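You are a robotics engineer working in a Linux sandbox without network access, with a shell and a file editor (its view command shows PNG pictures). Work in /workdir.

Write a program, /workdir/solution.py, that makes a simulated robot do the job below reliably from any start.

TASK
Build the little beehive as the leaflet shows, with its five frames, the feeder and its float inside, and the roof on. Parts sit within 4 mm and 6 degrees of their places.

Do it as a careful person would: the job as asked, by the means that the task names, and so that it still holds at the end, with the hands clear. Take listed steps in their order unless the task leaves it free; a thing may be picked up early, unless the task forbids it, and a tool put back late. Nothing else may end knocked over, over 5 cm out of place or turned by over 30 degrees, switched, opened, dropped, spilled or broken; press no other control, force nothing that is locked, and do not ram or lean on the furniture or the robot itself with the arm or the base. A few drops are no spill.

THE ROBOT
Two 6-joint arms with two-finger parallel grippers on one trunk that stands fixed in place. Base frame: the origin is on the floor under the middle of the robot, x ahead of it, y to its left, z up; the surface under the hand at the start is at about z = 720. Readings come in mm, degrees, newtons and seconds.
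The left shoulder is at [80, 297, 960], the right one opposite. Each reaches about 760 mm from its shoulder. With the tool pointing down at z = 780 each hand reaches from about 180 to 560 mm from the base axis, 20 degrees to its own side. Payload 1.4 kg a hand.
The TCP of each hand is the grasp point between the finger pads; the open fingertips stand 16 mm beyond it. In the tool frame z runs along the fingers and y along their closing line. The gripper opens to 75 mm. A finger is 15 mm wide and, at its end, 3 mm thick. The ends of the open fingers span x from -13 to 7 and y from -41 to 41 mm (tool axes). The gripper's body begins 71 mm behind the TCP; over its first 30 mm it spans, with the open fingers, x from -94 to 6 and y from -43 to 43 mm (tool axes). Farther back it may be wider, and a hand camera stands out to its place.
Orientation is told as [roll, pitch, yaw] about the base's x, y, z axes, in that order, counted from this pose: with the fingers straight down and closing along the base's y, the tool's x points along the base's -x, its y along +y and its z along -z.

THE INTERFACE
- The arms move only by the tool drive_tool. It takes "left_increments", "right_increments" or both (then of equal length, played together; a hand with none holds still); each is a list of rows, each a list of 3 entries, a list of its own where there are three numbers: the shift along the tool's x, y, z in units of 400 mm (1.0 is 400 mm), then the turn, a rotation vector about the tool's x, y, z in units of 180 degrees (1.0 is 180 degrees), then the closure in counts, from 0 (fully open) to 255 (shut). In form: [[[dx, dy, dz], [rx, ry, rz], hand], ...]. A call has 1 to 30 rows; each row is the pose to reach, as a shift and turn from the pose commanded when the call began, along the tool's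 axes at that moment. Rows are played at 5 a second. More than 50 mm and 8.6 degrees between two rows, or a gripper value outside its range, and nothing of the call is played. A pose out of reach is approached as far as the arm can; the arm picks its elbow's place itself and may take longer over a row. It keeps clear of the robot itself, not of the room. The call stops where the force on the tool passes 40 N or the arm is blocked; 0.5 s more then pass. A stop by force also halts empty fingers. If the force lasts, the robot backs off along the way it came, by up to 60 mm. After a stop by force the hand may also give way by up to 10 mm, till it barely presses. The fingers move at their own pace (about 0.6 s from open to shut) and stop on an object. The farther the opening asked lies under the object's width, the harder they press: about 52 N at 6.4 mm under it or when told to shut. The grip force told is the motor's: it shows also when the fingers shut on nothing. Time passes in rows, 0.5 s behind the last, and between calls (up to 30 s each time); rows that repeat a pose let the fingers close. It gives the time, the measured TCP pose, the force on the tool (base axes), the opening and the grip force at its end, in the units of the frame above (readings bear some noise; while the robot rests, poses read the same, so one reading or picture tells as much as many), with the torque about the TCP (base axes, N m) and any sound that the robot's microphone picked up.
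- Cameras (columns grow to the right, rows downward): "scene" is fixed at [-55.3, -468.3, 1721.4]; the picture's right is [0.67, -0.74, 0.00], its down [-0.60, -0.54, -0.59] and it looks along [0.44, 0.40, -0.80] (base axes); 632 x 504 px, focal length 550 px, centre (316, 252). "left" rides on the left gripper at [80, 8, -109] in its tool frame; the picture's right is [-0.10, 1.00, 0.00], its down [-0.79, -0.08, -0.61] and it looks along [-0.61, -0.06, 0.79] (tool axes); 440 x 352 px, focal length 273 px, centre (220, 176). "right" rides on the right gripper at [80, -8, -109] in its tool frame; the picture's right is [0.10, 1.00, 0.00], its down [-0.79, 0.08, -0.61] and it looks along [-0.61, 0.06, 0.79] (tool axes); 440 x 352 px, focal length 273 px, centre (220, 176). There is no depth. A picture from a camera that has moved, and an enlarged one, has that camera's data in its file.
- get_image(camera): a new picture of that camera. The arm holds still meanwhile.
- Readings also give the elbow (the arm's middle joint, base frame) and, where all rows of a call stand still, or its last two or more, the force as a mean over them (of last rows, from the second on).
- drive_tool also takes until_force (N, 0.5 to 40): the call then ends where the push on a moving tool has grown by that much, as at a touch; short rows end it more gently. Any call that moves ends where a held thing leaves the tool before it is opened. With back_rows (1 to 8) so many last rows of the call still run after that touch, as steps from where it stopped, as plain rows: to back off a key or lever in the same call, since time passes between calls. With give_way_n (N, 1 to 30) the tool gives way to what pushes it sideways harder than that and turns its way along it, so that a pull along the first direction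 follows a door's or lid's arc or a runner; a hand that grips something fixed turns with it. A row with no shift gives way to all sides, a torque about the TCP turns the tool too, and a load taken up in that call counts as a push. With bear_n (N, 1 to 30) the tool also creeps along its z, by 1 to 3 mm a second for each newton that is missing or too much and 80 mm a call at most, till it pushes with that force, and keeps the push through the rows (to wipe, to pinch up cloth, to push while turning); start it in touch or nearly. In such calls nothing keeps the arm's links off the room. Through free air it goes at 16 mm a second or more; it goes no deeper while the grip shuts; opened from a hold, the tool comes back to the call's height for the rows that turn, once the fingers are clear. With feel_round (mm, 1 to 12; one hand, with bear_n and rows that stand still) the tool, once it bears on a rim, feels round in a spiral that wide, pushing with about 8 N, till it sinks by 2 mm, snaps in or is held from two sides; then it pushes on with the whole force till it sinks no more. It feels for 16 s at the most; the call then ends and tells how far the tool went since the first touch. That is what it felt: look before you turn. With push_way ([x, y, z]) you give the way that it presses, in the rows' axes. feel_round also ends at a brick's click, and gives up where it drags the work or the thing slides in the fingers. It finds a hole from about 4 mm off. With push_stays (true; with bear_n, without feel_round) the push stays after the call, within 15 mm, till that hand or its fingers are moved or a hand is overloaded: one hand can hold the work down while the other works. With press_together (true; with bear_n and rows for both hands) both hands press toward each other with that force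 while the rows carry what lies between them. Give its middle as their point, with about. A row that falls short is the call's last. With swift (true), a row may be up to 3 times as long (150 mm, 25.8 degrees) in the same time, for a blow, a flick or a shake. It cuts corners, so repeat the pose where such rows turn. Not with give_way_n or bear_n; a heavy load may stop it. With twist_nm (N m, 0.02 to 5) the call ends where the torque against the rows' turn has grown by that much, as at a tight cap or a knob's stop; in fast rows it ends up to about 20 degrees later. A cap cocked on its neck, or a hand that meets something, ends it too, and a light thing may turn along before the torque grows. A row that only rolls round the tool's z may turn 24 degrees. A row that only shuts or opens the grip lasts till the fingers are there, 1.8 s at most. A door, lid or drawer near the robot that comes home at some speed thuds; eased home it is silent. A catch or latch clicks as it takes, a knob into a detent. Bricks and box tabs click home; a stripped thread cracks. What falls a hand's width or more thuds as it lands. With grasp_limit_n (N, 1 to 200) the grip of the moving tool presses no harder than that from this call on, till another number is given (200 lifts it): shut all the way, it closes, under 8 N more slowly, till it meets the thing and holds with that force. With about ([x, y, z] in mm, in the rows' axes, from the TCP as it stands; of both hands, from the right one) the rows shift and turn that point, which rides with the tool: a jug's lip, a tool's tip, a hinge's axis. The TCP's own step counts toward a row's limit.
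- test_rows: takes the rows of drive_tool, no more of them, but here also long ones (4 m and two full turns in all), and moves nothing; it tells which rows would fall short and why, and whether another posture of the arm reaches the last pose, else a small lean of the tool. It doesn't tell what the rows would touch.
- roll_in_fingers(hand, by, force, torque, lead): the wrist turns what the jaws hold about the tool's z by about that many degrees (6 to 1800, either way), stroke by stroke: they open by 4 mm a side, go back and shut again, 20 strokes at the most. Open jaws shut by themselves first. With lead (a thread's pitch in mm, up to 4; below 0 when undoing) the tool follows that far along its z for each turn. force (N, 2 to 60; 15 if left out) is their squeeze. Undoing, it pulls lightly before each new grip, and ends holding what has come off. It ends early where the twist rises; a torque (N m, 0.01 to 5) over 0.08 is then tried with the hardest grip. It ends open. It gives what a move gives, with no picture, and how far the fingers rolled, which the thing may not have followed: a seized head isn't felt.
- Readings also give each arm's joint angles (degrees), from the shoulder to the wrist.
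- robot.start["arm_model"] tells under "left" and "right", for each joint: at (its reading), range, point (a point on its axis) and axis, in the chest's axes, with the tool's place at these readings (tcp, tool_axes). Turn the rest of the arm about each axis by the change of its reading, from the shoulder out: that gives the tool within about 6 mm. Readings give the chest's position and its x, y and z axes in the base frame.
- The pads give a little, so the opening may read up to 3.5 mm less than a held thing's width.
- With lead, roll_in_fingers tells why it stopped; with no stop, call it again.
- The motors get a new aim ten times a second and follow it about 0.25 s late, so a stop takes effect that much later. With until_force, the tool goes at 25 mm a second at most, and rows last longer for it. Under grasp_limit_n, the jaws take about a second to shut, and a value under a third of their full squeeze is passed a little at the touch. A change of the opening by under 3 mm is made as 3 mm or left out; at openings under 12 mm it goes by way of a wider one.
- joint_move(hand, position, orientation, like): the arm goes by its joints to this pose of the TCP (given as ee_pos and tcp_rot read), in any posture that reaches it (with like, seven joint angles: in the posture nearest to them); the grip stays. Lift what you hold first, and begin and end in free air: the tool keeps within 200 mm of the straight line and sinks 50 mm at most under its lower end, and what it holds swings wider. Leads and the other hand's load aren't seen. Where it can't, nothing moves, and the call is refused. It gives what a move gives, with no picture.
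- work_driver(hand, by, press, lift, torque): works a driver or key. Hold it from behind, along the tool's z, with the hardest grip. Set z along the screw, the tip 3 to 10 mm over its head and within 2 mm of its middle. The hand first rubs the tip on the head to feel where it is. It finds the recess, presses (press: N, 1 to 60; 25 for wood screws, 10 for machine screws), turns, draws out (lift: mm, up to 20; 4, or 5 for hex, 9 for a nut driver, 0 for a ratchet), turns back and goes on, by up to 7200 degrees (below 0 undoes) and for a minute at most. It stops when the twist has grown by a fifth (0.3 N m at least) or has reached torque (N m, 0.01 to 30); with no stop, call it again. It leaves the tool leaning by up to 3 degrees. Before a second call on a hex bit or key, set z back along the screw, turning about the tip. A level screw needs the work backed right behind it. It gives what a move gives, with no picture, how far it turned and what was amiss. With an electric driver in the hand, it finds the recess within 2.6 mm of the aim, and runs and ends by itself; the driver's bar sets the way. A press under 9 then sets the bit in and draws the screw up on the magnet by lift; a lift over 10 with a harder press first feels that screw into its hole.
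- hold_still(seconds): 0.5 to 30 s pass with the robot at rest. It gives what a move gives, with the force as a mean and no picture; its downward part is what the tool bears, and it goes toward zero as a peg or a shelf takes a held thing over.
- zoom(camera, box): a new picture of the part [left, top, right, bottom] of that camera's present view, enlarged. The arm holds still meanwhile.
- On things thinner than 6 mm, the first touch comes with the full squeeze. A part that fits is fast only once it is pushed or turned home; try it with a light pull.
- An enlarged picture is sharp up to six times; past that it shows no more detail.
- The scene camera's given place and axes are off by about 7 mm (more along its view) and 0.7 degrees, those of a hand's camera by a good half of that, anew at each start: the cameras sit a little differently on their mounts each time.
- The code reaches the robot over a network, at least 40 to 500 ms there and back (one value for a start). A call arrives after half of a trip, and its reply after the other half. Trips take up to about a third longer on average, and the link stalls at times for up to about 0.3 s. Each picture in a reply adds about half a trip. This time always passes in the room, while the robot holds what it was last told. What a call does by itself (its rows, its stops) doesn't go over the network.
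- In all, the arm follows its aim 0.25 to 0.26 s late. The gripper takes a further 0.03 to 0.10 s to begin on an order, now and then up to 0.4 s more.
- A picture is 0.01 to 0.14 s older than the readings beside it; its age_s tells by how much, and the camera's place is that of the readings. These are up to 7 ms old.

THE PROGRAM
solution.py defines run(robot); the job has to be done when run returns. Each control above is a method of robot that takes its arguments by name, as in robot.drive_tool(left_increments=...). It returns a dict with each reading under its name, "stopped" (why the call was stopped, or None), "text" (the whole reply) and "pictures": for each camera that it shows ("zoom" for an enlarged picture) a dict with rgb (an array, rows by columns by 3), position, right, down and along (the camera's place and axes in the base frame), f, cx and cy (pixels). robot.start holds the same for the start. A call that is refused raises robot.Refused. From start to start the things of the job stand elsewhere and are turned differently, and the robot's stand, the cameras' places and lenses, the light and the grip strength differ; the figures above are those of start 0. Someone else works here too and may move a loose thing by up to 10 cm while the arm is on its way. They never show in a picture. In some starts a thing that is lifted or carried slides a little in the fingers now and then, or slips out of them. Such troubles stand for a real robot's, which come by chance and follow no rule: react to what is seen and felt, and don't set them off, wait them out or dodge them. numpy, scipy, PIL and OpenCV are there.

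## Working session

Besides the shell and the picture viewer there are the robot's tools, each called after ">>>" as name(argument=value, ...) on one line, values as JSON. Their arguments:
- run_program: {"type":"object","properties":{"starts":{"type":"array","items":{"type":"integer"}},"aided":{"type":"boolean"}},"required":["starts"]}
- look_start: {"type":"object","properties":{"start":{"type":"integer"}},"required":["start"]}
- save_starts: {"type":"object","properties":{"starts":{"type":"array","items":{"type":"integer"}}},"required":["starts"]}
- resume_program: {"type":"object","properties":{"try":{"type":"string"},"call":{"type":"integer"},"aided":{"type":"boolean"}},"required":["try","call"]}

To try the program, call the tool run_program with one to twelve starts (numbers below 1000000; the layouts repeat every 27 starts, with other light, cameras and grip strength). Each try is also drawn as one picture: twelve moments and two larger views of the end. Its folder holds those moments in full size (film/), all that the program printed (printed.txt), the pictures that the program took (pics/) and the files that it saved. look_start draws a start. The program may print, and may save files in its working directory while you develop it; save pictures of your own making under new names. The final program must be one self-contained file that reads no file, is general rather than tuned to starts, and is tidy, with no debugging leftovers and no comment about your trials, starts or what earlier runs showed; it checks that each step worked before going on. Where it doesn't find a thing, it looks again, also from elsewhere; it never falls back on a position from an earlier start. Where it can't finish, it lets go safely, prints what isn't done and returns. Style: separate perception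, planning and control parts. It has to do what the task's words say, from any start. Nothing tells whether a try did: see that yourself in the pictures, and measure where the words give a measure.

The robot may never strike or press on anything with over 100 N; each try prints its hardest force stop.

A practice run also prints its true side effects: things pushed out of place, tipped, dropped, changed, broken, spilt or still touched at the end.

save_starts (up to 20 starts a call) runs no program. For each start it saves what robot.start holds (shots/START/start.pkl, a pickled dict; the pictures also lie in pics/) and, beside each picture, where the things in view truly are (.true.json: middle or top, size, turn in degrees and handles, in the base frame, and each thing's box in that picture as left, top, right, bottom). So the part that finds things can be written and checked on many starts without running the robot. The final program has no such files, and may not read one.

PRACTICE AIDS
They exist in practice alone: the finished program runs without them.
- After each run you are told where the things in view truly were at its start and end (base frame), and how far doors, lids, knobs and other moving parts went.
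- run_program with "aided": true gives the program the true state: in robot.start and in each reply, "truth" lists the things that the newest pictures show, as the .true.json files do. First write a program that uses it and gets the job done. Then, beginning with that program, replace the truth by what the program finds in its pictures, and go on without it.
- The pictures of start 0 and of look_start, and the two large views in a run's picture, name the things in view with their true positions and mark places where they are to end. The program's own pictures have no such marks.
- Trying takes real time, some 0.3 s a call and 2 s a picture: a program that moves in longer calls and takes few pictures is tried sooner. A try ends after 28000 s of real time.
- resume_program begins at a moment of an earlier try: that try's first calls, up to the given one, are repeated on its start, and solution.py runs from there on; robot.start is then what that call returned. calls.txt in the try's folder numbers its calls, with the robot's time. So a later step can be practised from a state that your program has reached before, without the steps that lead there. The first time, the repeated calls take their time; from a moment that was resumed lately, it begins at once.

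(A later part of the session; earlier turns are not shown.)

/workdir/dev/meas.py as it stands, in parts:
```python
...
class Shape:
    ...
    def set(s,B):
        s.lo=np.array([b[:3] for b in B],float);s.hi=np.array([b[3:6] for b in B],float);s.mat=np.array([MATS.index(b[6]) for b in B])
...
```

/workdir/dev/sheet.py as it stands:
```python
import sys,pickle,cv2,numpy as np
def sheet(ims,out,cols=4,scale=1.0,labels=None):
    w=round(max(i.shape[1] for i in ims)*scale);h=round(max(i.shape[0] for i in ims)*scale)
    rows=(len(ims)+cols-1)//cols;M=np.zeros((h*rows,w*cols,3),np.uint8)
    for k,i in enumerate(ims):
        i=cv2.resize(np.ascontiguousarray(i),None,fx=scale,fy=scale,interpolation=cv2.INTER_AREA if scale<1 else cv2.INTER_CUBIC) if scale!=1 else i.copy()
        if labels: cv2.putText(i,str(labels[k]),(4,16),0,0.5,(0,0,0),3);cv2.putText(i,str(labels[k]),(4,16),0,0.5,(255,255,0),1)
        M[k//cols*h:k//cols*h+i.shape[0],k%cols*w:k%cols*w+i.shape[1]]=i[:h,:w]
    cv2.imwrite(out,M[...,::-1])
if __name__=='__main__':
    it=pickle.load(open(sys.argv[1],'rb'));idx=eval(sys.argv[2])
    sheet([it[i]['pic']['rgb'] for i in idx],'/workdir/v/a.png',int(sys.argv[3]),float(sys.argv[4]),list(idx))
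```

```bash
cd /workdir/dev; cat kin0.py; cat rec.py; cat pgeo.py; cat P.json
```

```text
import numpy as np
from scipy.spatial.transform import Rotation as Rot
DOWN=np.diag([-1.,1,-1])
def rx(a): c,s=np.cos(np.radians(a)),np.sin(np.radians(a)); return np.array([[1,0,0],[0,c,-s],[0,s,c]])
def ry(a): c,s=np.cos(np.radians(a)),np.sin(np.radians(a)); return np.array([[c,0,s],[0,1,0],[-s,0,c]])
def rz(a): c,s=np.cos(np.radians(a)),np.sin(np.radians(a)); return np.array([[c,-s,0],[s,c,0],[0,0,1]])
def pose(R=np.eye(3),p=(0,0,0)):
    T=np.eye(4);T[:3,:3]=R;T[:3,3]=p;return T
def inv(T): return pose(T[:3,:3].T,-T[:3,:3].T@T[:3,3])
def from_rpy(p,r): return pose(rz(r[2])@ry(r[1])@rx(r[0])@DOWN,p)
def to_rpy(T): return Rot.from_matrix(T[:3,:3]@DOWN).as_euler('xyz',degrees=True)
L1,L2X,L2Z,L3,L4,OFF=264.,245.,60.,73.9,166.5,44.0
def fk(side,q):
    s=1 if side=='left' else -1
    T=pose(rz(-s*q[0]),(60,s*300,960))@pose(ry(q[1]),(20,0,0))@pose(ry(q[2]),(0,0,L1))@pose(ry(q[3]),(-L2Z,0,L2X))
    T=T@pose(rx(-s*(q[4]-90)),(0,0,L3))@pose(rz(-s*q[5]),(0,0,0))@pose(np.eye(3),(OFF,0,L4))
    return T
def ik(side,T):
    s=1 if side=='left' else -1
    R=T[:3,:3];W=T[:3,3]-L4*R[:,2]-OFF*R[:,0]-np.array([60,s*300,960])
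    a=np.degrees(np.arctan2(W[1],W[0]));A=rz(a);z=A.T@R[:,2];w=A.T@W
    b=np.degrees(np.arcsin(-z[1]));p=np.degrees(np.arctan2(z[0],z[2]))%360
    u=w-np.array([20,0,0])-L3*ry(p)[:,2]
    L2=np.hypot(L2X,L2Z);d=np.hypot(u[0],u[2]);c=(d*d-L1*L1-L2*L2)/(2*L1*L2)
    if abs(c)>1: return None
    e=np.arccos(c);q2=np.degrees(np.arctan2(u[0],u[2])-np.arctan2(L2*np.sin(e),L1+L2*np.cos(e)))
    q3=np.degrees(e+np.arctan2(L2Z,L2X))
    M=(A@ry(p)@rx(b)).T@R
    return np.array([-s*a,q2,q3,p-q2-q3,90-s*b,-s*np.degrees(np.arctan2(M[1,0],M[0,0]))])
LO=np.array([-148,-88,2,-88,2,-118.]);HI=np.array([173,118,175,88,178,118.])
def ok(side,T,m=2):
    q=ik(side,T); return q is not None and np.all(q>LO+m) and np.all(q<HI-m)
def cam_in_tool(side):
    s=1 if side=='left' else -1
    return None
if __name__=='__main__':
    import pickle
    np.set_printoptions(precision=2,suppress=True)
    for st in (0,1,5,7):
        d=pickle.load(open(f'/workdir/shots/{st}/start.pkl','rb'))
        for side in ('left','right'):
            m=d['arm_model'][side];q=np.delete(m['at'],2)
            T=fk(side,q);print(side,q,T[:3,3]-np.array(m['tcp'])-[0,0,960],np.abs(T[:3,:3].T-np.array(m['tool_axes'])).max(), ik(side,T)-q)
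            P=d['pictures'][side];C=pose(np.array([P['right'],P['down'],P['along']]).T,P['position'])
            np.set_printoptions(precision=4,suppress=True);print((inv(T)@C)[:3].ravel())
    print(fk('left',[11.8,-1.8,105.9,61,103,39.8])[:3,3],to_rpy(fk('left',[11.8,-1.8,105.9,61,103,39.8])))
def cam_in_tool(side):
    s=1 if side=='left' else -1
    M=np.array([[-0.0975*s,-0.7869,-0.6093],[0.9952,-0.077*s,-0.0597*s],[0,-0.6123,0.7907]])
    return pose(Rot.from_matrix(M).as_matrix(),(80.45,7.83*s,-109.0))
import pickle, numpy as np
from kin0 import *
class Rec:
    def __init__(s,robot):
        s.r=robot;s.last=robot.start;s.items=[]
    def go(s,side,T):
        try:
            s.last=s.r.joint_move(hand=side,position=[float(x) for x in T[:3,3]],orientation=[float(x) for x in to_rpy(T)])
            if s.last['stopped']: print('stopped',s.last['stopped'])
            return True
        except s.r.Refused as e:
            print('refused',e);return False
    def shot(s,side,tag,box=None):
        r=s.r.get_image(camera=side) if box is None else s.r.zoom(camera=side,box=[float(b) for b in box])
        P=list(r['pictures'].values())[0]
        it=dict(side=side,tag=tag,pic=P,truth=r.get('truth'),read={k:v for k,v in s.last.items() if k not in('pictures','text','truth')},box=box)
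        s.items.append(it);return it
    def save(s,name='rec.pkl'): pickle.dump(s.items,open(name,'wb'))
def view(side,P,yaw,lean,d,uv=(220,110),roll=0):
    R=rz(yaw)@ry(-lean)@rx(roll)@DOWN
    C=cam_in_tool(side);ray=np.array([(uv[0]-220)/273.4,(uv[1]-176)/273.4,1]);ray/=np.linalg.norm(ray)
    return pose(R,np.array(P)-R@(C[:3,3]+d*C[:3,:3]@ray))
def box_at(side,T,P,z):
    c=inv(T@cam_in_tool(side))@np.r_[P,1];u,v=220+273.4*c[0]/c[2],176+273.4*c[1]/c[2]
    w,h=220/z,176/z;u=np.clip(u,w,440-w);v=np.clip(v,h,352-h)
    return [u-w,v-h,u+w,v+h]
def clear(side,T,zmin):
    pts=[[0,40,16],[0,-40,16],[-13,40,16],[100,8,-109],[90,8,-90],[-94,43,-71],[-94,-43,-71]]
    w=np.array([(T@np.r_[p,1])[:3] for p in pts])
    return w[:,2].min()>zmin and not ((w[:,0]<190)&(w[:,2]<960)).any() and w[:,0].max()<600
def best_view(side,P,az,el,d,zmin=875,rng=np.random.default_rng(0),n=3000):
    "camera about at azimuth az, elevation el, distance d from P"
    want=np.array(P)+d*np.array([np.cos(np.radians(az))*np.cos(np.radians(el)),np.sin(np.radians(az))*np.cos(np.radians(el)),np.sin(np.radians(el))])
    best=None
    for k in range(n):
        uv=(rng.uniform(110,330),rng.uniform(60,130))
        T=view(side,P,rng.uniform(-150,150),rng.uniform(-30,60),d*rng.uniform(.9,1.4),uv,rng.uniform(-35,35))
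        c=np.linalg.norm((T@cam_in_tool(side))[:3,3]-want)
        if (best is None or c<best[0]) and ok(side,T,4) and clear(side,T,zmin): best=(c,T)
    return best[1] if best else None
def rows_to(Tc,Ts,grip=0):
    out=[]
    for T in Ts:
        D=inv(Tc)@T;out.append([[float(x) for x in D[:3,3]/400],[float(x) for x in Rot.from_matrix(D[:3,:3]).as_rotvec()/np.pi],grip])
    return out
"parametric geometry for measuring"
import numpy as np
P=dict(fx=117,fy=87,ft=15,ph=130,pb=17,lip=5,lipl=24,pin0=18,pin1=24,lbx=65,lby=125,lbt=15,
 hx0=41,hx1=47,hxl=33,hy0=83,hy1=96,hy2=101,hz=31,
 ew=69,wt=5,wh=115,lw=99,lx=93,lz0=60,lz1=85,ly=18,sy0=9,sy1=15,sx=91,sz=70,
 rx=90,rt=2,rh=30,rb=18,pitch=30,notch=8,
 bx=69,by=7,bz0=85,bz1=93,sbx0=48,sbx1=56,sby=10,sbz=83,cy=4,
 dx=56,dy=11,dz=93,dw=2,dly=7,dlz0=85,dlz1=93,
 wrx=113,wry0=14,wry1=142,wrz=35,wrs=8, rrx=104,rry0=14,rry1=47,rrz=18, frx=70,fry0=22,fry1=222,frz=22,
 cx=116,cyy=86,cz0=6,cz1=12,cbx0=43,cbx1=57,cby=50,cbz=28,
 ox=126,oy=96,oz=50,ohx=80,ohy=7,ohz=68,
 ex=40,ey=6,ez=30,enx=10,enz=8,ux=48,uy=6,uz=12)
def box(x0,x1,y0,y1,z0,z1,m): return (min(x0,x1),min(y0,y1),z0,max(x0,x1),max(y0,y1),z1,m)
def shapes(P):
    g=type('G',(),P);S={}
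    B=[box(-g.fx,g.fx,-g.fy,g.fy,0,g.ft,'wood'),box(-g.lbx,g.lbx,-g.lby,-g.fy,0,g.lbt,'wood')]
    for a in (1,-1):
        for b in (1,-1):
            for x0,x1,y0,y1 in ((0,g.pb,0,g.pb),(g.pb,g.lipl,0,g.lip),(0,g.lip,g.pb,g.lipl),(g.pin0,g.pin1,g.pin0,g.pin1)):
                B.append(box(a*(g.fx-x0),a*(g.fx-x1),b*(g.fy-y0),b*(g.fy-y1),g.ft,g.ph,'wood'))
        B+=[box(a*g.hx0,a*g.hx1,-g.hy0,-g.hy2,g.ft,g.hz,'wood'),box(a*g.hxl,a*g.hx0,-g.hy1,-g.hy2,g.ft,g.hz,'wood')]
    S['floor']=B
    S['end']=[box(-g.ew,g.ew,-g.wt,g.wt,0,g.wh,'white')]
    L=[box(-g.lx,g.lx,-g.sy0,-g.wt,g.lz0,g.lz1,'pine'),box(-g.lx,g.lx,-g.ly,-g.sy1,g.lz0,g.lz1,'pine'),box(-g.sx,g.sx,-g.sy1,-g.sy0,g.lz0,g.sz,'pine')]+[box(a*g.sx,a*g.lx,-g.sy1,-g.sy0,g.lz0,g.lz1,'pine') for a in (1,-1)]
    S['back']=[box(-g.lw,g.lw,-g.wt,g.wt,0,g.wh,'white')]+L
    S['front']=[box(-g.lw,g.lw,-g.wt,g.wt,0,g.wh,'blue')]+L
    S['runner']=[box(-g.rx,g.rx,-g.rt,g.rt,0,g.rb,'steel')]+[box(max(-g.rx,(k-.5)*g.pitch+g.notch),min(g.rx,(k+.5)*g.pitch-g.notch),-g.rt,g.rt,g.rb,g.rh,'steel') for k in range(-3,4)]
    S['frame']=[box(-g.bx,g.bx,-g.by,g.by,g.bz0,g.bz1,'pine'),box(-g.sbx0,g.sbx0,-g.cy,g.cy,0,g.bz0,'comb')]+[box(a*g.sbx0,a*g.sbx1,-g.sby,g.sby,0,g.sbz,'pine') for a in (1,-1)]
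    S['feeder']=[box(-g.dx+g.dw,g.dx-g.dw,-g.dy+g.dw,g.dy-g.dw,0,2,'green')]
    for a in (1,-1):
        S['feeder']+=[box(-g.dx,g.dx,a*g.dy,a*(g.dy-g.dw),0,g.dz,'green'),box(a*g.dx,a*(g.dx-g.dw),-g.dy+g.dw,g.dy-g.dw,0,g.dz,'green'),box(a*g.dx,a*g.bx,-g.dly,g.dly,g.dlz0,g.dlz1,'green')]
    S['wrack']=[box(-g.wrx,g.wrx,-g.wry0,g.wry1,0,g.wrz,'wood')]
    S['rrack']=[box(-g.rrx,g.rrx,-g.rry0,g.rry1,0,g.rrz,'wood')]
    S['frack']=[box(-g.frx,g.frx,g.fry0,-g.fry1,0,g.frz,'wood')]
    S['crown']=[box(-g.cx,g.cx,-g.cyy,g.cyy,g.cz0,g.cz1,'ply')]+[box(a*g.cbx0,a*g.cbx1,-g.cby,g.cby,g.cz1,g.cbz,'wood') for a in (1,-1)]
    S['roof']=[box(-g.ox,g.ox,-g.oy,g.oy,0,g.oz,'felt'),box(-g.ohx,g.ohx,-g.ohy,g.ohy,g.oz,g.ohz,'wood')]
    S['block']=[box(-g.ex,g.ex,-g.ey,g.ey,g.enz,g.ez,'red')]+[box(a*g.enx,a*g.ex,-g.ey,g.ey,0,g.enz,'red') for a in (1,-1)]
    S['float']=[box(-g.ux,g.ux,-g.uy,g.uy,0,g.uz,'pine')]
    return S
{"fx": 117, "fy": 86.92736655331431, "ft": 14.65723313625067, "ph": 129.6843072428197, "pb": 15.667961988332435, "lip": 5.313882689703226, "lipl": 21.543426969493318, "pin0": 16.336882359840978, "pin1": 21.629159642173533, "lbx": 70.0114259704771, "lby": 125.22047177414191, "lbt": 14.578978725988563, "hx0": 40.58041957832207, "hx1": 47.90968596755854, "hxl": 34.25357302077532, "hy0": 83.47344306125277, "hy1": 95.92124207655228, "hy2": 101.05132941017612, "hz": 30.270908415473514, "ew": 69, "wt": 5, "wh": 115, "lw": 99, "lx": 92.52974215135197, "lz0": 68.50404877157655, "lz1": 87.8712599748299, "ly": 17.979044689425436, "sy0": 9.8580693145583, "sy1": 14.239355611449293, "sx": 90.64694726921002, "sz": 66.62811549764879, "rx": 90, "rt": 1.747332437238465, "rh": 30, "rb": 19.785496924000064, "pitch": 30.05137396179872, "notch": 7.763649963438955, "bx": 69, "by": 7.0740889046671205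, "bz0": 85.53841154947928, "bz1": 93, "sbx0": 48.11998002408514, "sbx1": 54.798393669995704, "sby": 9.97366516697653, "sbz": 84.60285906850181, "cy": 1.0498383009655508, "dx": 54.84816972460459, "dy": 11, "dz": 93, "dw": 3.0376787497329043, "dly": 6.909140464866175, "dlz0": 85.48290763699214, "dlz1": 92.89095725779201, "wrx": 113.01720754174904, "wry0": 13.696070963286662, "wry1": 141.31210039777284, "wrz": 35.45619409448994, "wrs": 11.233858085281188, "rrx": 103.98652917686383, "rry0": 10.496608503749032, "rry1": 43.965374089231354, "rrz": 17.5162813269473, "frx": 68.92524462563115, "fry0": 18.651743478330946, "fry1": 220.36378407546843, "frz": 17.267697162982888, "cx": 116, "cyy": 86, "cz0": 5.97447160144858, "cz1": 11.309228845663451, "cbx0": 43.239252874622125, "cbx1": 56.790476562252834, "cby": 59.78604766945304, "cbz": 28, "ox": 126, "oy": 96, "oz": 49.93585421963069, "ohx": 83.50008865845184, "ohy": 8.674636741253007, "ohz": 68, "ex": 40, "ey": 6, "ez": 30, "enx": 10.172271157252426, "enz": 8.576411480968666, "ux": 48, "uy": 6, "uz": 12, "r": 0.3254903521066545}
```

```bash
cd /workdir/dev; cat meas.py; cat k3.py
```

```text
import pickle,cv2,json,glob,numpy as np
from kin0 import *
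import pgeo
from sheet import sheet
COL=dict(table=(165,160,150),wood=(185,120,80),white=(225,222,205),blue=(80,125,180),pine=(205,170,100),comb=(170,125,25),green=(60,140,75),felt=(95,135,95),ply=(220,170,85),red=(190,55,45),steel=(160,155,150),cork=(215,160,100))
MATS=list(COL)
class Shape:
    def __init__(s,B,step=3):
        s.set(B);rows=[];seen=set()
        for b in range(len(B)):
            for ax in range(3):
                u,v=[k for k in range(3) if k!=ax];L=s.hi[b,ax]-s.lo[b,ax];n=max(1,int(round(L/step)))
                for su in (0,1):
                    for sv in (0,1):
                        f=np.zeros((n,3));f[:,ax]=(np.arange(n)+.5)/n;f[:,u]=su;f[:,v]=sv
                        p=s.lo[b]+f*(s.hi[b]-s.lo[b]);U=np.eye(3)[u]*(2*su-1);V=np.eye(3)[v]*(2*sv-1)
                        occ=lambda q:((q[:,None]>s.lo)&(q[:,None]<s.hi)).all(2).any(1)
                        a,c,d=occ(p+.1*(U-V)),occ(p+.1*(V-U)),occ(p+.1*(U+V))
                        for i in range(n):
                            if not(a[i] or c[i] or d[i]): rows.append((b,*f[i],*np.eye(3)[ax],*U,*V,1,b*12+ax*4+su*2+sv))
                            elif d[i] and a[i] and not c[i]: rows.append((b,*f[i],*np.eye(3)[ax],*(-U),*V,0,b*12+ax*4+su*2+sv))
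                            elif d[i] and c[i] and not a[i]: rows.append((b,*f[i],*np.eye(3)[ax],*U,*(-V),0,b*12+ax*4+su*2+sv))
        r=np.array(rows);s.b=r[:,0].astype(int);s.f=r[:,1:4];s.t=r[:,4:7];s.n1=r[:,7:10];s.n2=r[:,10:13];s.cvx=r[:,13]>0;s.seg=r[:,14].astype(int)
    def set(s,B):
        s.lo=np.array([b[:3] for b in B],float);s.hi=np.array([b[3:6] for b in B],float);s.mat=np.array([MATS.index(b[6]) for b in B])
    @property
    def p(s): return s.lo[s.b]+s.f*(s.hi[s.b]-s.lo[s.b])
def cast(bodies,o,d):
    t=np.where(d[:,2]<-1e-3,(720-o[2])/np.minimum(d[:,2],-1e-3),1e5);m=np.zeros(len(d),int)
    for S,T in bodies:
        ol=T[:3,:3].T@(o-T[:3,3]);iv=1/(d@T[:3,:3]+1e-12)
        a,b=(S.lo.min(0)-ol)*iv,(S.hi.max(0)-ol)*iv
        k=np.nonzero((np.minimum(a,b).max(1)<np.maximum(a,b).min(1))&(np.maximum(a,b).min(1)>0))[0]
        if not len(k): continue
        a,b=(S.lo-ol)[None]*iv[k,None],(S.hi-ol)[None]*iv[k,None]
        n,f=np.minimum(a,b).max(2),np.maximum(a,b).min(2);n[(n>f)|(n<0)]=1e9
        j=n.argmin(1);n=n.min(1);h=n<t[k];t[k[h]]=n[h];m[k[h]]=S.mat[j[h]]
    return t,m
def world(start,SH):
    th={}
    for f in glob.glob(f'/workdir/shots/{start}/pics/*.true.json'):
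        for t in json.load(open(f))['things']: th.setdefault(t['name'],set()).add((*t['centre'],t['yaw']))
    W={};x,y=min(th['notched runner'],key=lambda c:c[1])[:2]
    c=list(th['hive floor'])[0];W['floor']=('floor',pose(rz(c[3]),(c[0],c[1],720))@pose(p=(0,19,0)))
    for n,s,dy in (('run0','runner',0),('run1','runner',33),('back','back',83),('front','front',136),('end0','end',173),('end1','end',210)): W[n]=(s,pose(p=(x,y+dy,728)))
    for k in range(6): W[f'fr{k}']=('frame' if k<5 else 'feeder',pose(p=(x+30,y-342-40*k,728)))
    W['wrack']=('wrack',pose(p=(x,y+83,720)));W['rrack']=('rrack',pose(p=(x,y,720)));W['frack']=('frack',pose(p=(x+30,y-342,720)))
    for n,s,e in (('crown board','crown',0),('hive roof','roof',0),('entrance block','block',0),('feeder float','float',90)):
        if n in th: c=list(th[n])[0];W[s]=(s,pose(rz(c[3]+e),(c[0],c[1],720)))
    return W
def cam(P): return pose(Rot.from_matrix(np.array([P['right'],P['down'],P['along']]).T).as_matrix(),P['position'])
def proj(P,C,X):
    c=(X-C[:3,3])@C[:3,:3];return np.c_[P['cx']+P['f']*c[:,0]/c[:,2],P['cy']+P['f']*c[:,1]/c[:,2]],c[:,2]
def visible(P,C,W,SH):
    bodies=[(SH[s],T) for s,T in W.values()];out=[];h,w=P['rgb'].shape[:2]
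    for n,(s,T) in W.items():
        S=SH[s];X=S.p@T[:3,:3].T+T[:3,3];uv,z=proj(P,C,X);d=X-C[:3,3];L=np.linalg.norm(d,axis=1);d/=L[:,None];dl=d@T[:3,:3]
        f1,f2=-(dl*S.n1).sum(1),-(dl*S.n2).sum(1)
        k=(z>20)&(uv>3).all(1)&(uv<(w-3,h-3)).all(1)&np.where(S.cvx,(f1>0)|(f2>0),(f1>0)&(f2>0))&(X[:,2]>719)
        k=np.nonzero(k)[0]
        if len(k):
            t,_=cast(bodies,C[:3,3],d[k]);k=k[t>L[k]-1.0];out.append((n,k,f1[k],f2[k]))
    return out
def overlay(P,C,W,SH,sc=2):
    im=cv2.resize(P['rgb'],None,fx=sc,fy=sc,interpolation=cv2.INTER_CUBIC)
    for n,k,_,_ in visible(P,C,W,SH):
        s,T=W[n];uv,_=proj(P,C,SH[s].p[k]@T[:3,:3].T+T[:3,3])
        for u,v in uv*sc-.5: cv2.circle(im,(int(u*16),int(v*16)),12,(0,255,255),-1,cv2.LINE_AA,4)
    return im
def chroma(rgb):
    L=np.log(rgb.astype(np.float32)+12);return np.stack([L[...,0]-L[...,1],L[...,2]-L[...,1]],-1)
def coarse(P,C,W,SH,rng=45,sub=2):
    "camera turn that best matches rendered materials"
    im=cv2.resize(P['rgb'],None,fx=1/sub,fy=1/sub,interpolation=cv2.INTER_AREA);ch=chroma(im);h,w=ch.shape[:2];m=rng//sub
    mu=chroma(np.array([COL[k] for k in MATS]));lk=np.exp(-((ch[:,:,None]-mu)**2).sum(3)/(2*.11**2))+.03
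    lk=np.log(lk/lk.mean((0,1)));lk[im.max(2)<75]=0
    bodies=[(SH[s],T) for s,T in W.values()];best=None
    u,v=np.meshgrid((np.arange(-m,w+m)+.5)*sub,(np.arange(-m,h+m)+.5)*sub)
    d=np.stack([(u-P['cx'])/P['f'],(v-P['cy'])/P['f'],np.ones_like(u)],-1).reshape(-1,3)
    for it in range(2):
      for roll in ((-6,-3,0,3,6) if it==0 else (-1.5,0,1.5)):
        C2=C@pose(rz(roll));_,mt=cast(bodies,C2[:3,3],d@C2[:3,:3].T);mt=mt.reshape(u.shape)
        sc=sum(cv2.matchTemplate((mt==k).astype(np.float32),lk[...,k].astype(np.float32)*(0.5 if k==0 else 1),cv2.TM_CCORR) for k in np.unique(mt))
        j=np.unravel_index(sc.argmax(),sc.shape)
        if best is None or sc.max()>best[0]: best=(sc.max(),C2@pose(Rot.from_rotvec([-(j[0]-m)*sub/P['f']/1.1,(j[1]-m)*sub/P['f']/1.2,0]).as_matrix()))
      C=best[1];best=None
    return C
def search(P,C,W,SH,rng,r=0.0):
    "edge matches: list of (name,k,normal2d,found uv,weight)"
    if 'L' not in P: P['L']=cv2.GaussianBlur(P['rgb'].astype(np.float32)**.7*5,(0,0),.8)
    out=[]
    for n,k,f1,f2 in visible(P,C,W,SH):
        if not len(k): continue
        s,T=W[n];S=SH[s];X=S.p[k]@T[:3,:3].T+T[:3,3];uv,_=proj(P,C,X);t=proj(P,C,X+.1*S.t[k]@T[:3,:3].T)[0]-uv;t/=np.linalg.norm(t,axis=1)[:,None];nn=t[:,::-1]*[1,-1]
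        o=np.arange(-rng-2,rng+2.01,.5);g=uv[:,None,None]+o[None,:,None,None]*nn[:,None,None]+np.array([-1.5,0,1.5])[None,None,:,None]*t[:,None,None]-.5
        g=g.reshape(len(k),-1,2).astype(np.float32);pr=cv2.remap(P['L'],g[...,0],g[...,1],cv2.INTER_LINEAR,borderMode=cv2.BORDER_REPLICATE).reshape(len(k),len(o),3,3).mean(2)
        G=np.linalg.norm(pr[:,2:]-pr[:,:-2],axis=2);o=o[1:-1]
        pk=(G[:,1:-1]>=G[:,2:])&(G[:,1:-1]>G[:,:-2])&(G[:,1:-1]>4)
        sc=pk*np.sqrt(G[:,1:-1])*np.exp(-o[1:-1]**2/(2*(rng/2)**2));j=sc.argmax(1)+1;i=np.arange(len(k));good=sc.max(1)>0
        a,b,c=G[i,j-1],G[i,j],G[i,j+1];off=o[j]+.25*(a-c)/(a-2*b+c-1e-9)
        if 'mask' in P: good&=P['mask'][uv[:,1].astype(int),uv[:,0].astype(int)]==0
        out.append((n,k[good],nn[good],(uv+off[:,None]*nn)[good],np.minimum(b/20,1)[good]))
    return out
def step(x): return pose(Rot.from_rotvec(x[3:]/300).as_matrix(),x[:3])
def points(S,k,T,C,r):
    "edge points, rounded with radius r"
    p=S.p[k];d=p-(inv(T)@C)[:3,3];f1,f2=-(d*S.n1[k]).sum(1),-(d*S.n2[k]).sum(1)
    n=np.cross(d,S.t[k]);n/=np.linalg.norm(n,axis=1)[:,None];m=S.n1[k]+S.n2[k];n*=np.sign((n*m).sum(1))[:,None]
    n=np.where(((f1>0)&(f2>0))[:,None],m/2**.5,n);p=p+r*(n-m)*S.cvx[k][:,None]
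    return p@T[:3,:3].T+T[:3,3]
def resid(P,C,W,SH,M,r=0.8):
    return np.concatenate([((proj(P,C,points(SH[W[n][0]],k,W[n][1],C,r))[0]-uv)*nn).sum(1) for n,k,nn,uv,w in M]+[[]])
def fitcam(Ps,C,W,SH,rngs=(10,7,5,3,3)):
    C0=C
    for rng in rngs:
        Ms=[search(P,C,W,SH,rng*(1 if i==0 else 1.5)) for i,P in enumerate(Ps)];w0=np.concatenate([m[4] for M in Ms for m in M])
        f=lambda C:np.concatenate([resid(P,C,W,SH,M) for P,M in zip(Ps,Ms)])
        for it in range(3):
            r=f(C);J=np.stack([(f(C@step(e*.05))-r)/.05 for e in np.eye(6)],1);w=w0/(1+(r/(rng/4))**2)
            C=C@step(-np.linalg.solve(J.T@(J*w[:,None])+np.eye(6)*.5,J.T@(w*r)))
    return C,np.mean(np.abs(r)<1),len(r)
def groups(run):
    it=pickle.load(open(f'/workdir/runs/{run}/rec.pkl','rb'));G=[]
    for x in it:
        if x['side']!='scene':
            im=x['pic']['rgb'].astype(int);x['pic']['mask']=cv2.dilate(cv2.morphologyEx(((im.max(2)-im.min(2)<14)&(im.max(2)<112)).astype(np.uint8),cv2.MORPH_OPEN,np.ones((7,7))),np.ones((9,9)))
        if x['box'] is None: G.append(dict(run=run,side=x['side'],tag=x['tag'],read=x['read'],pics=[],C0=cam(x['pic']),start=int(run.split('start')[1])))
        G[-1]['pics'].append(x['pic'])
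    return G,it
if __name__=='__main__':
    np.set_printoptions(precision=1,suppress=True)
    SH={k:Shape(v) for k,v in pgeo.shapes(pgeo.P).items()};ALL=[];WW={}
    for run in ('005_start0','007_start6','006_start5','006_start8','006_start6','006_start1','003_start0')[:6]:
        G,it=groups(run);W=WW.setdefault(G[0]['start'],world(G[0]['start'],SH))
        for x in it:
            for t in x['truth']:
                if t['name']=='hive roof' and 'roof' not in W: W['roof']=('roof',pose(rz(t['yaw']),(*t['centre'][:2],720)));print(t)
        for g in G:
            C=coarse(g['pics'][0],g['C0'],W,SH,45 if g['side']!='scene' else 16)
            C,a,n=fitcam(g['pics'][:1],C,W,SH,(10,7,5,4));g['C'],a,n=fitcam(g['pics'],C,W,SH,(4,3,3))
            E=inv(g['C0'])@g['C'];print(len(ALL),g['side'],g['tag'],g['C'][:3,3]-g['C0'][:3,3],Rot.from_matrix(E[:3,:3]).as_rotvec(degrees=True),round(a,2),n);ALL.append(g)
    pickle.dump((ALL,WW),open('/workdir/dev/groups.pkl','wb'))
    sheet([overlay(ALL[i]['pics'][0],ALL[i]['C'],WW[ALL[i]['start']],SH) for i in (0,4,11,12,19,29)],'/workdir/v/a.png',3,.72)
import pickle,numpy as np
from kin0 import *
np.set_printoptions(precision=2,suppress=True,linewidth=170)
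G=[g for g in pickle.load(open('/workdir/runs/008_start6/track.pkl','rb'))[:60] if g['a']>.75];X=cam_in_tool('left');side='left'
def frames(side,q):
    s=1 if side=='left' else -1
    F=[pose(rz(-s*q[0]),(60,s*300,960))]
    for D in (pose(ry(q[1]),(20,0,0)),pose(ry(q[2]),(0,0,L1)),pose(ry(q[3]),(-L2Z,0,L2X)),pose(rx(-s*(q[4]-90)),(0,0,L3)),pose(rz(-s*q[5])),pose(p=(OFF,0,L4))): F.append(F[-1]@D)
    return F
AX=[2,1,1,1,0,2]
def tw(F,k,p):
    a=F[:3,k%3]
    return np.r_[a,0,0,0] if k<3 else np.r_[np.cross(a,p-F[:3,3])*np.pi/180,a]
Y=[];B={};Wt=np.array([1,1,1,5,5,5.])
for g in G:
    Tr=g['C0']@inv(X);q=ik(side,Tr);F=frames(side,q);p=g['C0'][:3,3]
    Y.append(np.r_[g['C'][:3,3]-p,Rot.from_matrix(g['C'][:3,:3]@g['C0'][:3,:3].T).as_rotvec(degrees=True)]*Wt)
    add=lambda n,v:B.setdefault(n,[]).append(v*Wt)
    for k in range(6): add(f'mount{k}',tw(g['C0'],k,p));add(f'base{k}',tw(pose(p=(60,300,960)),k,p))
    com=(F[6]@[-40,0,-110,1])[:3]
    for j in range(6):
        t=tw(F[j],3+AX[j],p);add(f'off{j}',t);a=np.radians(q[j]);add(f'gain{j}',t*a)
        for m in (1,2,3): add(f'sin{j}_{m}',t*np.sin(m*a));add(f'cos{j}_{m}',t*np.cos(m*a))
        for k in range(6):
            add(f'geo{j}_{k}',tw(F[j],k,p))
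        for k in range(3):
            tau=np.cross(com-F[j][:3,3],[0,0,-1])@F[j][:3,k]/300;add(f'sag{j}_{k}',tw(F[j],3+k,p)*tau)
        tau=np.cross(com-F[j][:3,3],[0,0,-1])@F[j][:3,AX[j]];add(f'sgn{j}',t*np.tanh(tau/3))
    g['t1']=tw(F[0],5,p)*Wt;g['q']=q
Y=np.array(Y);B={k:np.array(v) for k,v in B.items()}
def projout(V): return np.array([v-g['t1']*(v@g['t1'])/(g['t1']@g['t1']+ (0.3/0.14)**2) for v,g in zip(V,G)])
Yp=projout(Y).ravel();Bp={k:projout(v).ravel() for k,v in B.items()}
def fit(keys):
    A=np.stack([Bp[k] for k in keys],1);x=np.linalg.solve(A.T@A+1e-2*np.eye(len(keys)),A.T@Yp);return x,(Yp-A@x)
keys=[f'off{j}' for j in range(6)]+[f'mount{k}' for k in range(6)]
print(fit(keys)[1].std())
keys=[f'off{j}' for j in range(1,5)]+[f'mount{k}' for k in range(6)]+[f'base{k}' for k in range(6)]
def rep(keys):
    x,r=fit(keys);print(round(r.std(),3),r.reshape(-1,6).std(0)/Wt,{k:round(float(v),2) for k,v in zip(keys,x) if k[:3] not in('off','mou','bas')});return r
rep(keys);keys+=['sag1_1','sag2_1','sag3_1','sag4_0','sag5_2'];rep(keys);keys+=['sgn3','sgn4','sgn5'];rep(keys)
for it in range(6):
    sc=sorted((fit(keys+[k])[1].std(),k) for k in B if k not in keys);keys.append(sc[0][1]);print([(round(float(a),3),b) for a,b in sc[:4]])
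r=rep(keys[:24]).reshape(-1,6)
x,_=fit(keys[:24]);R=Y-np.einsum('kni,k->ni',np.array([B[k] for k in keys[:24]]),x)
J=np.array([np.stack([B[f'off{j}'][i] for j in range(6)],1) for i in range(len(G))])
D=np.array([np.linalg.solve(J[i].T@J[i]+np.eye(6)*2,J[i].T@R[i]) for i in range(len(G))]);print(D.std(0))
for j in range(6): print(j,np.sort(D[:,j])[::3])
```

View /workdir/start0/pics/000_scene.png

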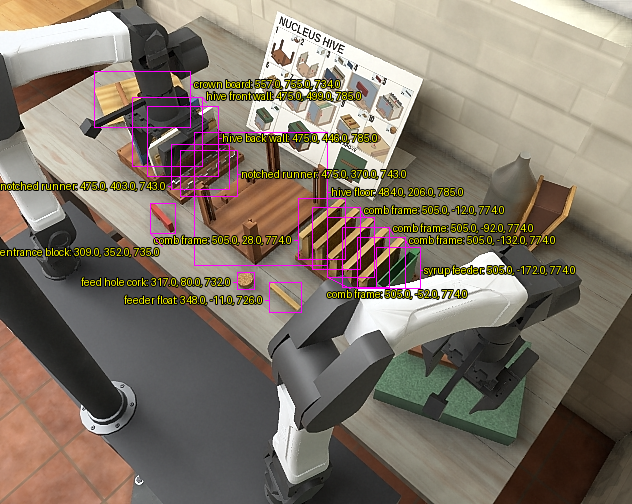

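```bash
cd /workdir; ls shots/0 shots/0/pics; python3 - <<'E'
import pickle,json,glob
d=pickle.load(open('shots/0/start.pkl','rb'))
print(d.keys()); print(d['text'][:1500])
for f in glob.glob('shots/0/pics/*scene*.true.json'):
    j=json.load(open(f)); print(j.keys())
    for t in j['things']: print(t)
E
cat solution.py | head -50; ls runs runs/009_start5; cat runs/009_start5/calls.txt | head -20
```

```text
shots/0:
pics
start.pkl

shots/0/pics:
000_left.json
000_left.png
000_left.true.json
000_right.json
000_right.png
000_right.true.json
000_scene.json
000_scene.png
000_scene.true.json
dict_keys(['stopped', 'text', 'time', 'left_ee_pos', 'left_tcp_rot', 'left_force', 'left_ft_torque', 'left_grip_width', 'left_finger_force', 'left_joint angles', 'left_elbow', 'right_ee_pos', 'right_tcp_rot', 'right_force', 'right_ft_torque', 'right_grip_width', 'right_finger_force', 'right_joint angles', 'right_elbow', 'chest position', 'chest axes', 'pictures', 'arm_model'])
time: 0.0
left_ee_pos: [295.5, 263.8, 992.8]
left_tcp_rot: [0.3, -0.2, -0.2]
left_force: [-0.2, -0.3, 0.0]
left_ft_torque: [0.0, 0.01, 0.01]
left_grip_width: 75.0
left_finger_force: 0.0
left_joint angles: [7.6, 2.0, 0.0, 99.6, 78.3, 90.3, 7.4]
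left_elbow: [89.2, 296.0, 1224.0]
right_ee_pos: [294.8, -405.0, 975.5]
right_tcp_rot: [-0.4, 0.2, -0.2]
right_force: [0.2, 0.4, -0.3]
right_ft_torque: [-0.01, 0.04, 0.02]
right_grip_width: 75.0
right_finger_force: 0.0
right_joint angles: [-20.4, 5.7, 0.0, 99.7, 74.7, 90.4, -20.2]
right_elbow: [103.0, -316.0, 1223.1]
chest position: [0.0, 0.1, 960.0]
chest axes: [[1.0, 0.0, 0.0], [0.0, 1.0, 0.0], [0.0, 0.0, 1.0]]
dict_keys(['time_s', 'things'])
{'name': 'hive floor', 'centre': [484.0, 206.0, 785.0], 'size': [234.0, 212.0, 130.0], 'yaw': 179.0, 'tilt': 0, 'foot_top_z': [720.0, 850.0], 'box': [194, 132, 327, 265]}
{'name': 'hive end wall', 'centre': [475.0, 543.0, 785.0], 'size': [10.0, 138.0, 115.0], 'yaw': -90.0, 'tilt': 0, 'foot_top_z': [728.0, 843.0]}
{'name': 'hive front wall', 'centre': [475.0, 499.0, 785.0], 'size': [198.0, 23.0, 115.0], 'yaw': 0.0, 'tilt': 0, 'foot_top_z': [728.0, 843.0], 'box': [132, 97, 202, 166]}
{'name': 'hive back wall', 'centre': [475.0, 446.0, 785.0], 'size': [198.0, 23.0, 115.0], 'yaw': 0.0, 'tilt': 0, 'foot_top_z': [728.0, 843.0], 'box': [147, 106, 218, 176]}
{'name': 'notched runner', 'centre': [475.0, 403.0, 743.0], 'size': [180.0, 4.0, 30.0], 'yaw': 0.0, 'tilt': 0, 'foot_top_z': [728.0, 758.0], 'box': [171, 144, 229, 189]}
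{'name': 'notched runner', 'centre': [475.0, 370.0, 743.0], 'size': [180.0, 4.0, 30.0], 'yaw': 0.0, 'tilt': 0, 'foot_top_z': [728.0, 758.0], 'box': [180, 150, 237, 196]}
{'name': 'comb frame', 'centre': [505.0, 28.0, 774.0], 'size': [20.0, 138.0, 93.0], 'yaw': -90.0, 'tilt': 0, 'foot_top_z': [728.0, 821.0], 'box': [298, 198, 345, 259]}
{'name': 'comb frame', 'centre': [505.0, -12.0, 774.0], 'size': [20.0, 138.0, 93.0], 'yaw': -90.0, 'tilt': 0, 'foot_top_z': [728.0, 821.0], 'box': [312, 207, 360, 269]}
{'name': 'comb frame', 'centre': [505.0, -52.0, 774.0], 'size': [20.0, 138.0, 93.0], 'yaw': -90.0, 'tilt': 0, 'foot_top_z': [728.0, 821.0], 'box': [327, 217, 374, 277]}
{'name': 'comb frame', 'centre': [505.0, -92.0, 774.0], 'size': [20.0, 138.0, 93.0], 'yaw': -90.0, 'tilt': 0, 'foot_top_z': [728.0, 821.0], 'box': [342, 227, 389, 287]}
{'name': 'comb frame', 'centre': [505.0, -132.0, 774.0], 'size': [20.0, 138.0, 93.0], 'yaw': -90.0, 'tilt': 0, 'foot_top_z': [728.0, 821.0], 'box': [357, 237, 405, 288]}
{'name': 'syrup feeder', 'centre': [505.0, -172.0, 774.0], 'size': [22.0, 138.0, 93.0], 'yaw': -90.0, 'tilt': 0, 'foot_top_z': [728.0, 821.0], 'box': [376, 247, 420, 288]}
{'name': 'feeder float', 'centre': [348.0, -11.0, 726.0], 'size': [12.0, 96.0, 12.0], 'yaw': -3.0, 'tilt': 0, 'foot_top_z': [720.0, 732.0], 'box': [269, 282, 301, 312]}
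{'name': 'entrance block', 'centre': [309.0, 352.0, 735.0], 'size': [80.0, 12.0, 30.0], 'yaw': -97.0, 'tilt': 0, 'foot_top_z': [720.0, 750.0], 'box': [150, 203, 175, 233]}
{'name': 'crown board', 'centre': [557.0, 755.0, 734.0], 'size': [232.0, 172.0, 28.0], 'yaw': 158.0, 'tilt': 0, 'foot_top_z': [720.0, 748.0], 'box': [94, 71, 190, 127]}
{'name': 'feed hole cork', 'centre': [317.0, 80.0, 732.0], 'size': [34.0, 34.0, 24.0], 'yaw': 24.0, 'tilt': 0, 'foot_top_z': [720.0, 744.0], 'box': [237, 272, 254, 289]}
import sys; sys.path.insert(0,'/workdir/dev')
from rec import *
def run(robot):
    R=Rec(robot);P=robot.start['pictures']['scene'];C=pose(np.array([P['right'],P['down'],P['along']]).T,P['position'])
    p=np.array([320,430,950.]);d=p-C[:3,3];d/=np.linalg.norm(d)
    z=np.array([0,0,-1.]);z-=d*(z@d);z/=np.linalg.norm(z)
    for name,x in (('x',d),('-x',-d),('y',np.cross(d,z)),('-y',-np.cross(d,z))):
        T=pose(np.array([x,np.cross(z,x),z]).T,p)
        if not ok('left',T): print('no',name);continue
        R.go('left',T)
        for g in (150,):
            R.last=robot.drive_tool(left_increments=rows_to(T,[T]*3,g))
            for dz,zm in ((-90,2),(-25,6)):
                c=inv(C)@T@[-10,0,dz,1];u,v=P['cx']+P['f']*c[0]/c[2],P['cy']+P['f']*c[1]/c[2]
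                R.shot('scene',name,[u-316/zm,max(0,v-252/zm),u+316/zm,max(0,v-252/zm)+504/zm])
    R.save()
runs:
002_start0
003_start0
004_start0
005_start0
006_start1
006_start5
006_start6
006_start8
007_start6
008_start6
009_start5

runs/009_start5:
calls.txt
film
film.png
pics
printed.txt
rec.pkl
solution.py
1 1.5 s joint_move
2 2.8 s drive_tool
3 2.9 s zoom
4 3.0 s zoom
5 4.8 s joint_move
6 5.9 s drive_tool
7 6.0 s zoom
8 6.0 s zoom
9 7.3 s joint_move
10 8.5 s drive_tool
11 8.5 s zoom
12 8.6 s zoom
```

```bash
cd /workdir/dev; python3 k3.py | cut -c1-330 | head -12; python3 - <<'E'
import json,glob
for s in range(14):
    th={}
    for f in glob.glob(f'/workdir/shots/{s}/pics/*.true.json'):
        for t in json.load(open(f))['things']: th.setdefault(t['name'],set()).add((*[int(c) for c in t['centre'][:2]],int(t['yaw'])))
    r=min(th['notched runner'],key=lambda c:c[1])
    print(s,r[:2],*[f"{k.split()[-1]}={list(th[k])[0]}" for k in ('hive floor','crown board','hive roof','entrance block','feeder float','feed hole cork') if k in th])
E
cat sheet.py track.py; python3 -c "
import pickle
d=pickle.load(open('/workdir/shots/0/start.pkl','rb'));print({k:(v if k!='rgb' else v.shape) for k,v in d['pictures']['left'].items()})"
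```

```text
1.6810074581230694
0.69 [0.6  0.38 0.54 0.19 0.2  0.07] {}
0.443 [0.58 0.27 0.38 0.07 0.12 0.07] {'sag1_1': 0.41, 'sag2_1': -0.38, 'sag3_1': 2.7, 'sag4_0': 3.83, 'sag5_2': 3.28}
0.41 [0.59 0.26 0.36 0.06 0.1  0.06] {'sag1_1': 0.37, 'sag2_1': -0.29, 'sag3_1': 1.56, 'sag4_0': 2.37, 'sag5_2': -0.05, 'sgn3': 0.12, 'sgn4': 0.09, 'sgn5': 0.08}
[(0.401, 'cos1_1'), (0.402, 'cos1_2'), (0.402, 'cos2_3'), (0.402, 'cos1_3')]
[(0.397, 'cos5_1'), (0.397, 'sag0_0'), (0.397, 'geo4_1'), (0.398, 'sag1_2')]
[(0.393, 'geo2_2'), (0.393, 'geo2_0'), (0.393, 'sin5_3'), (0.393, 'geo4_1')]
[(0.39, 'sag1_2'), (0.39, 'sin5_3'), (0.39, 'geo4_1'), (0.39, 'sin1_3')]
[(0.387, 'sin1_3'), (0.387, 'geo4_1'), (0.387, 'sin5_3'), (0.388, 'geo3_5')]
[(0.384, 'sag3_0'), (0.384, 'sin5_3'), (0.384, 'sag0_0'), (0.384, 'geo4_1')]
0.41 [0.59 0.26 0.36 0.06 0.1  0.06] {'sag1_1': 0.37, 'sag2_1': -0.29, 'sag3_1': 1.56, 'sag4_0': 2.37, 'sag5_2': -0.05, 'sgn3': 0.12, 'sgn4': 0.09, 'sgn5': 0.08}
[0.1  0.13 0.15 0.13 0.06 0.11]
0 (475, 370) floor=(484, 206, 179) board=(557, 755, 158) block=(309, 352, -97) float=(348, -11, -3) cork=(317, 80, 24)
1 (525, 220) floor=(475, 43, -81) board=(493, 624, -132) block=(338, 241, 118) float=(355, -189, -141)
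2 (475, 370) floor=(441, 185, 97) board=(513, 765, 152) block=(291, 600, 76) float=(291, -266, 158)
3 (425, 320) floor=(409, 161, 170) board=(573, 744, -155) block=(230, 275, 112) float=(278, -261, 108)
4 (425, 320) floor=(420, 146, -95) board=(478, 719, 161) block=(241, 377, -153) float=(279, -66, 123)
5 (375, 170) floor=(293, 14, -86) board=(442, 559, -117) block=(193, 360, -31) cork=(489, -77, -171)
6 (375, 370) floor=(373, 181, -91) board=(370, 747, 31) block=(187, 105, 57) float=(211, -1, 29)
7 (475, 170) floor=(465, -10, 178) board=(500, 566, -52) block=(296, 374, 107) float=(285, 4, -7)
8 (375, 220) floor=(400, 49, -100) board=(373, 632, 35) roof=(261, -518, 100) float=(215, -296, -119)
9 (475, 320) floor=(514, 162, 105) board=(415, 715, 37) roof=(551, -419, 47) block=(321, 479, -152)
10 (525, 220) floor=(520, 43, -83) board=(456, 598, 8) block=(321, 324, 87) float=(335, -220, -25)
11 (475, 270) floor=(451, 100, -95) board=(458, 654, 38) block=(276, 157, 50) float=(378, -124, -169)
12 (425, 320) floor=(371, 152, -18) board=(415, 719, 64) block=(255, 539, 88) float=(319, -147, -91)
13 (375, 320) floor=(353, 139, -88) board=(331, 718, 96) block=(205, 145, 99) float=(262, -97, -138)
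import sys,pickle,cv2,numpy as np
def sheet(ims,out,cols=4,scale=1.0,labels=None):
    w=round(max(i.shape[1] for i in ims)*scale);h=round(max(i.shape[0] for i in ims)*scale)
    rows=(len(ims)+cols-1)//cols;M=np.zeros((h*rows,w*cols,3),np.uint8)
    for k,i in enumerate(ims):
        i=cv2.resize(np.ascontiguousarray(i),None,fx=scale,fy=scale,interpolation=cv2.INTER_AREA if scale<1 else cv2.INTER_CUBIC) if scale!=1 else i.copy()
        if labels: cv2.putText(i,str(labels[k]),(4,16),0,0.5,(0,0,0),3);cv2.putText(i,str(labels[k]),(4,16),0,0.5,(255,255,0),1)
        M[k//cols*h:k//cols*h+i.shape[0],k%cols*w:k%cols*w+i.shape[1]]=i[:h,:w]
    cv2.imwrite(out,M[...,::-1])
if __name__=='__main__':
    it=pickle.load(open(sys.argv[1],'rb'));idx=eval(sys.argv[2])
    sheet([it[i]['pic']['rgb'] for i in idx],'/workdir/v/a.png',int(sys.argv[3]),float(sys.argv[4]),list(idx))
import sys
from meas import *
pgeo.P.update(json.load(open('/workdir/dev/P.json')));SH={k:Shape(v) for k,v in pgeo.shapes({k:round(v,2) for k,v in pgeo.P.items()}).items()}
_,WW=pickle.load(open('/workdir/dev/groups.pkl','rb'))
def track(run):
    G,it=groups(run);W=WW[G[0]['start']]
    for g in G:
        C=coarse(g['pics'][0],g['C0'],W,SH,33,3)
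        g['C'],g['a'],g['n']=fitcam(g['pics'],C,W,SH,(10,7,5,3,2.5));del g['pics']
    pickle.dump(G,open(f'/workdir/runs/{run}/track.pkl','wb'));return G
if __name__=='__main__':
    G=track(sys.argv[1]);print([round(g['a'],2) for g in G])
{'position': array([ 215.5,  271.2, 1101.6]), 'right': array([0.1009, 0.9949, 0.005 ]), 'down': array([ 0.7854, -0.0826,  0.6136]), 'along': array([ 0.6108, -0.0579, -0.7897]), 'f': 273.4, 'cx': 220.0, 'cy': 176.0, 'age_s': 0.013, 'rgb': (352, 440, 3)}
```

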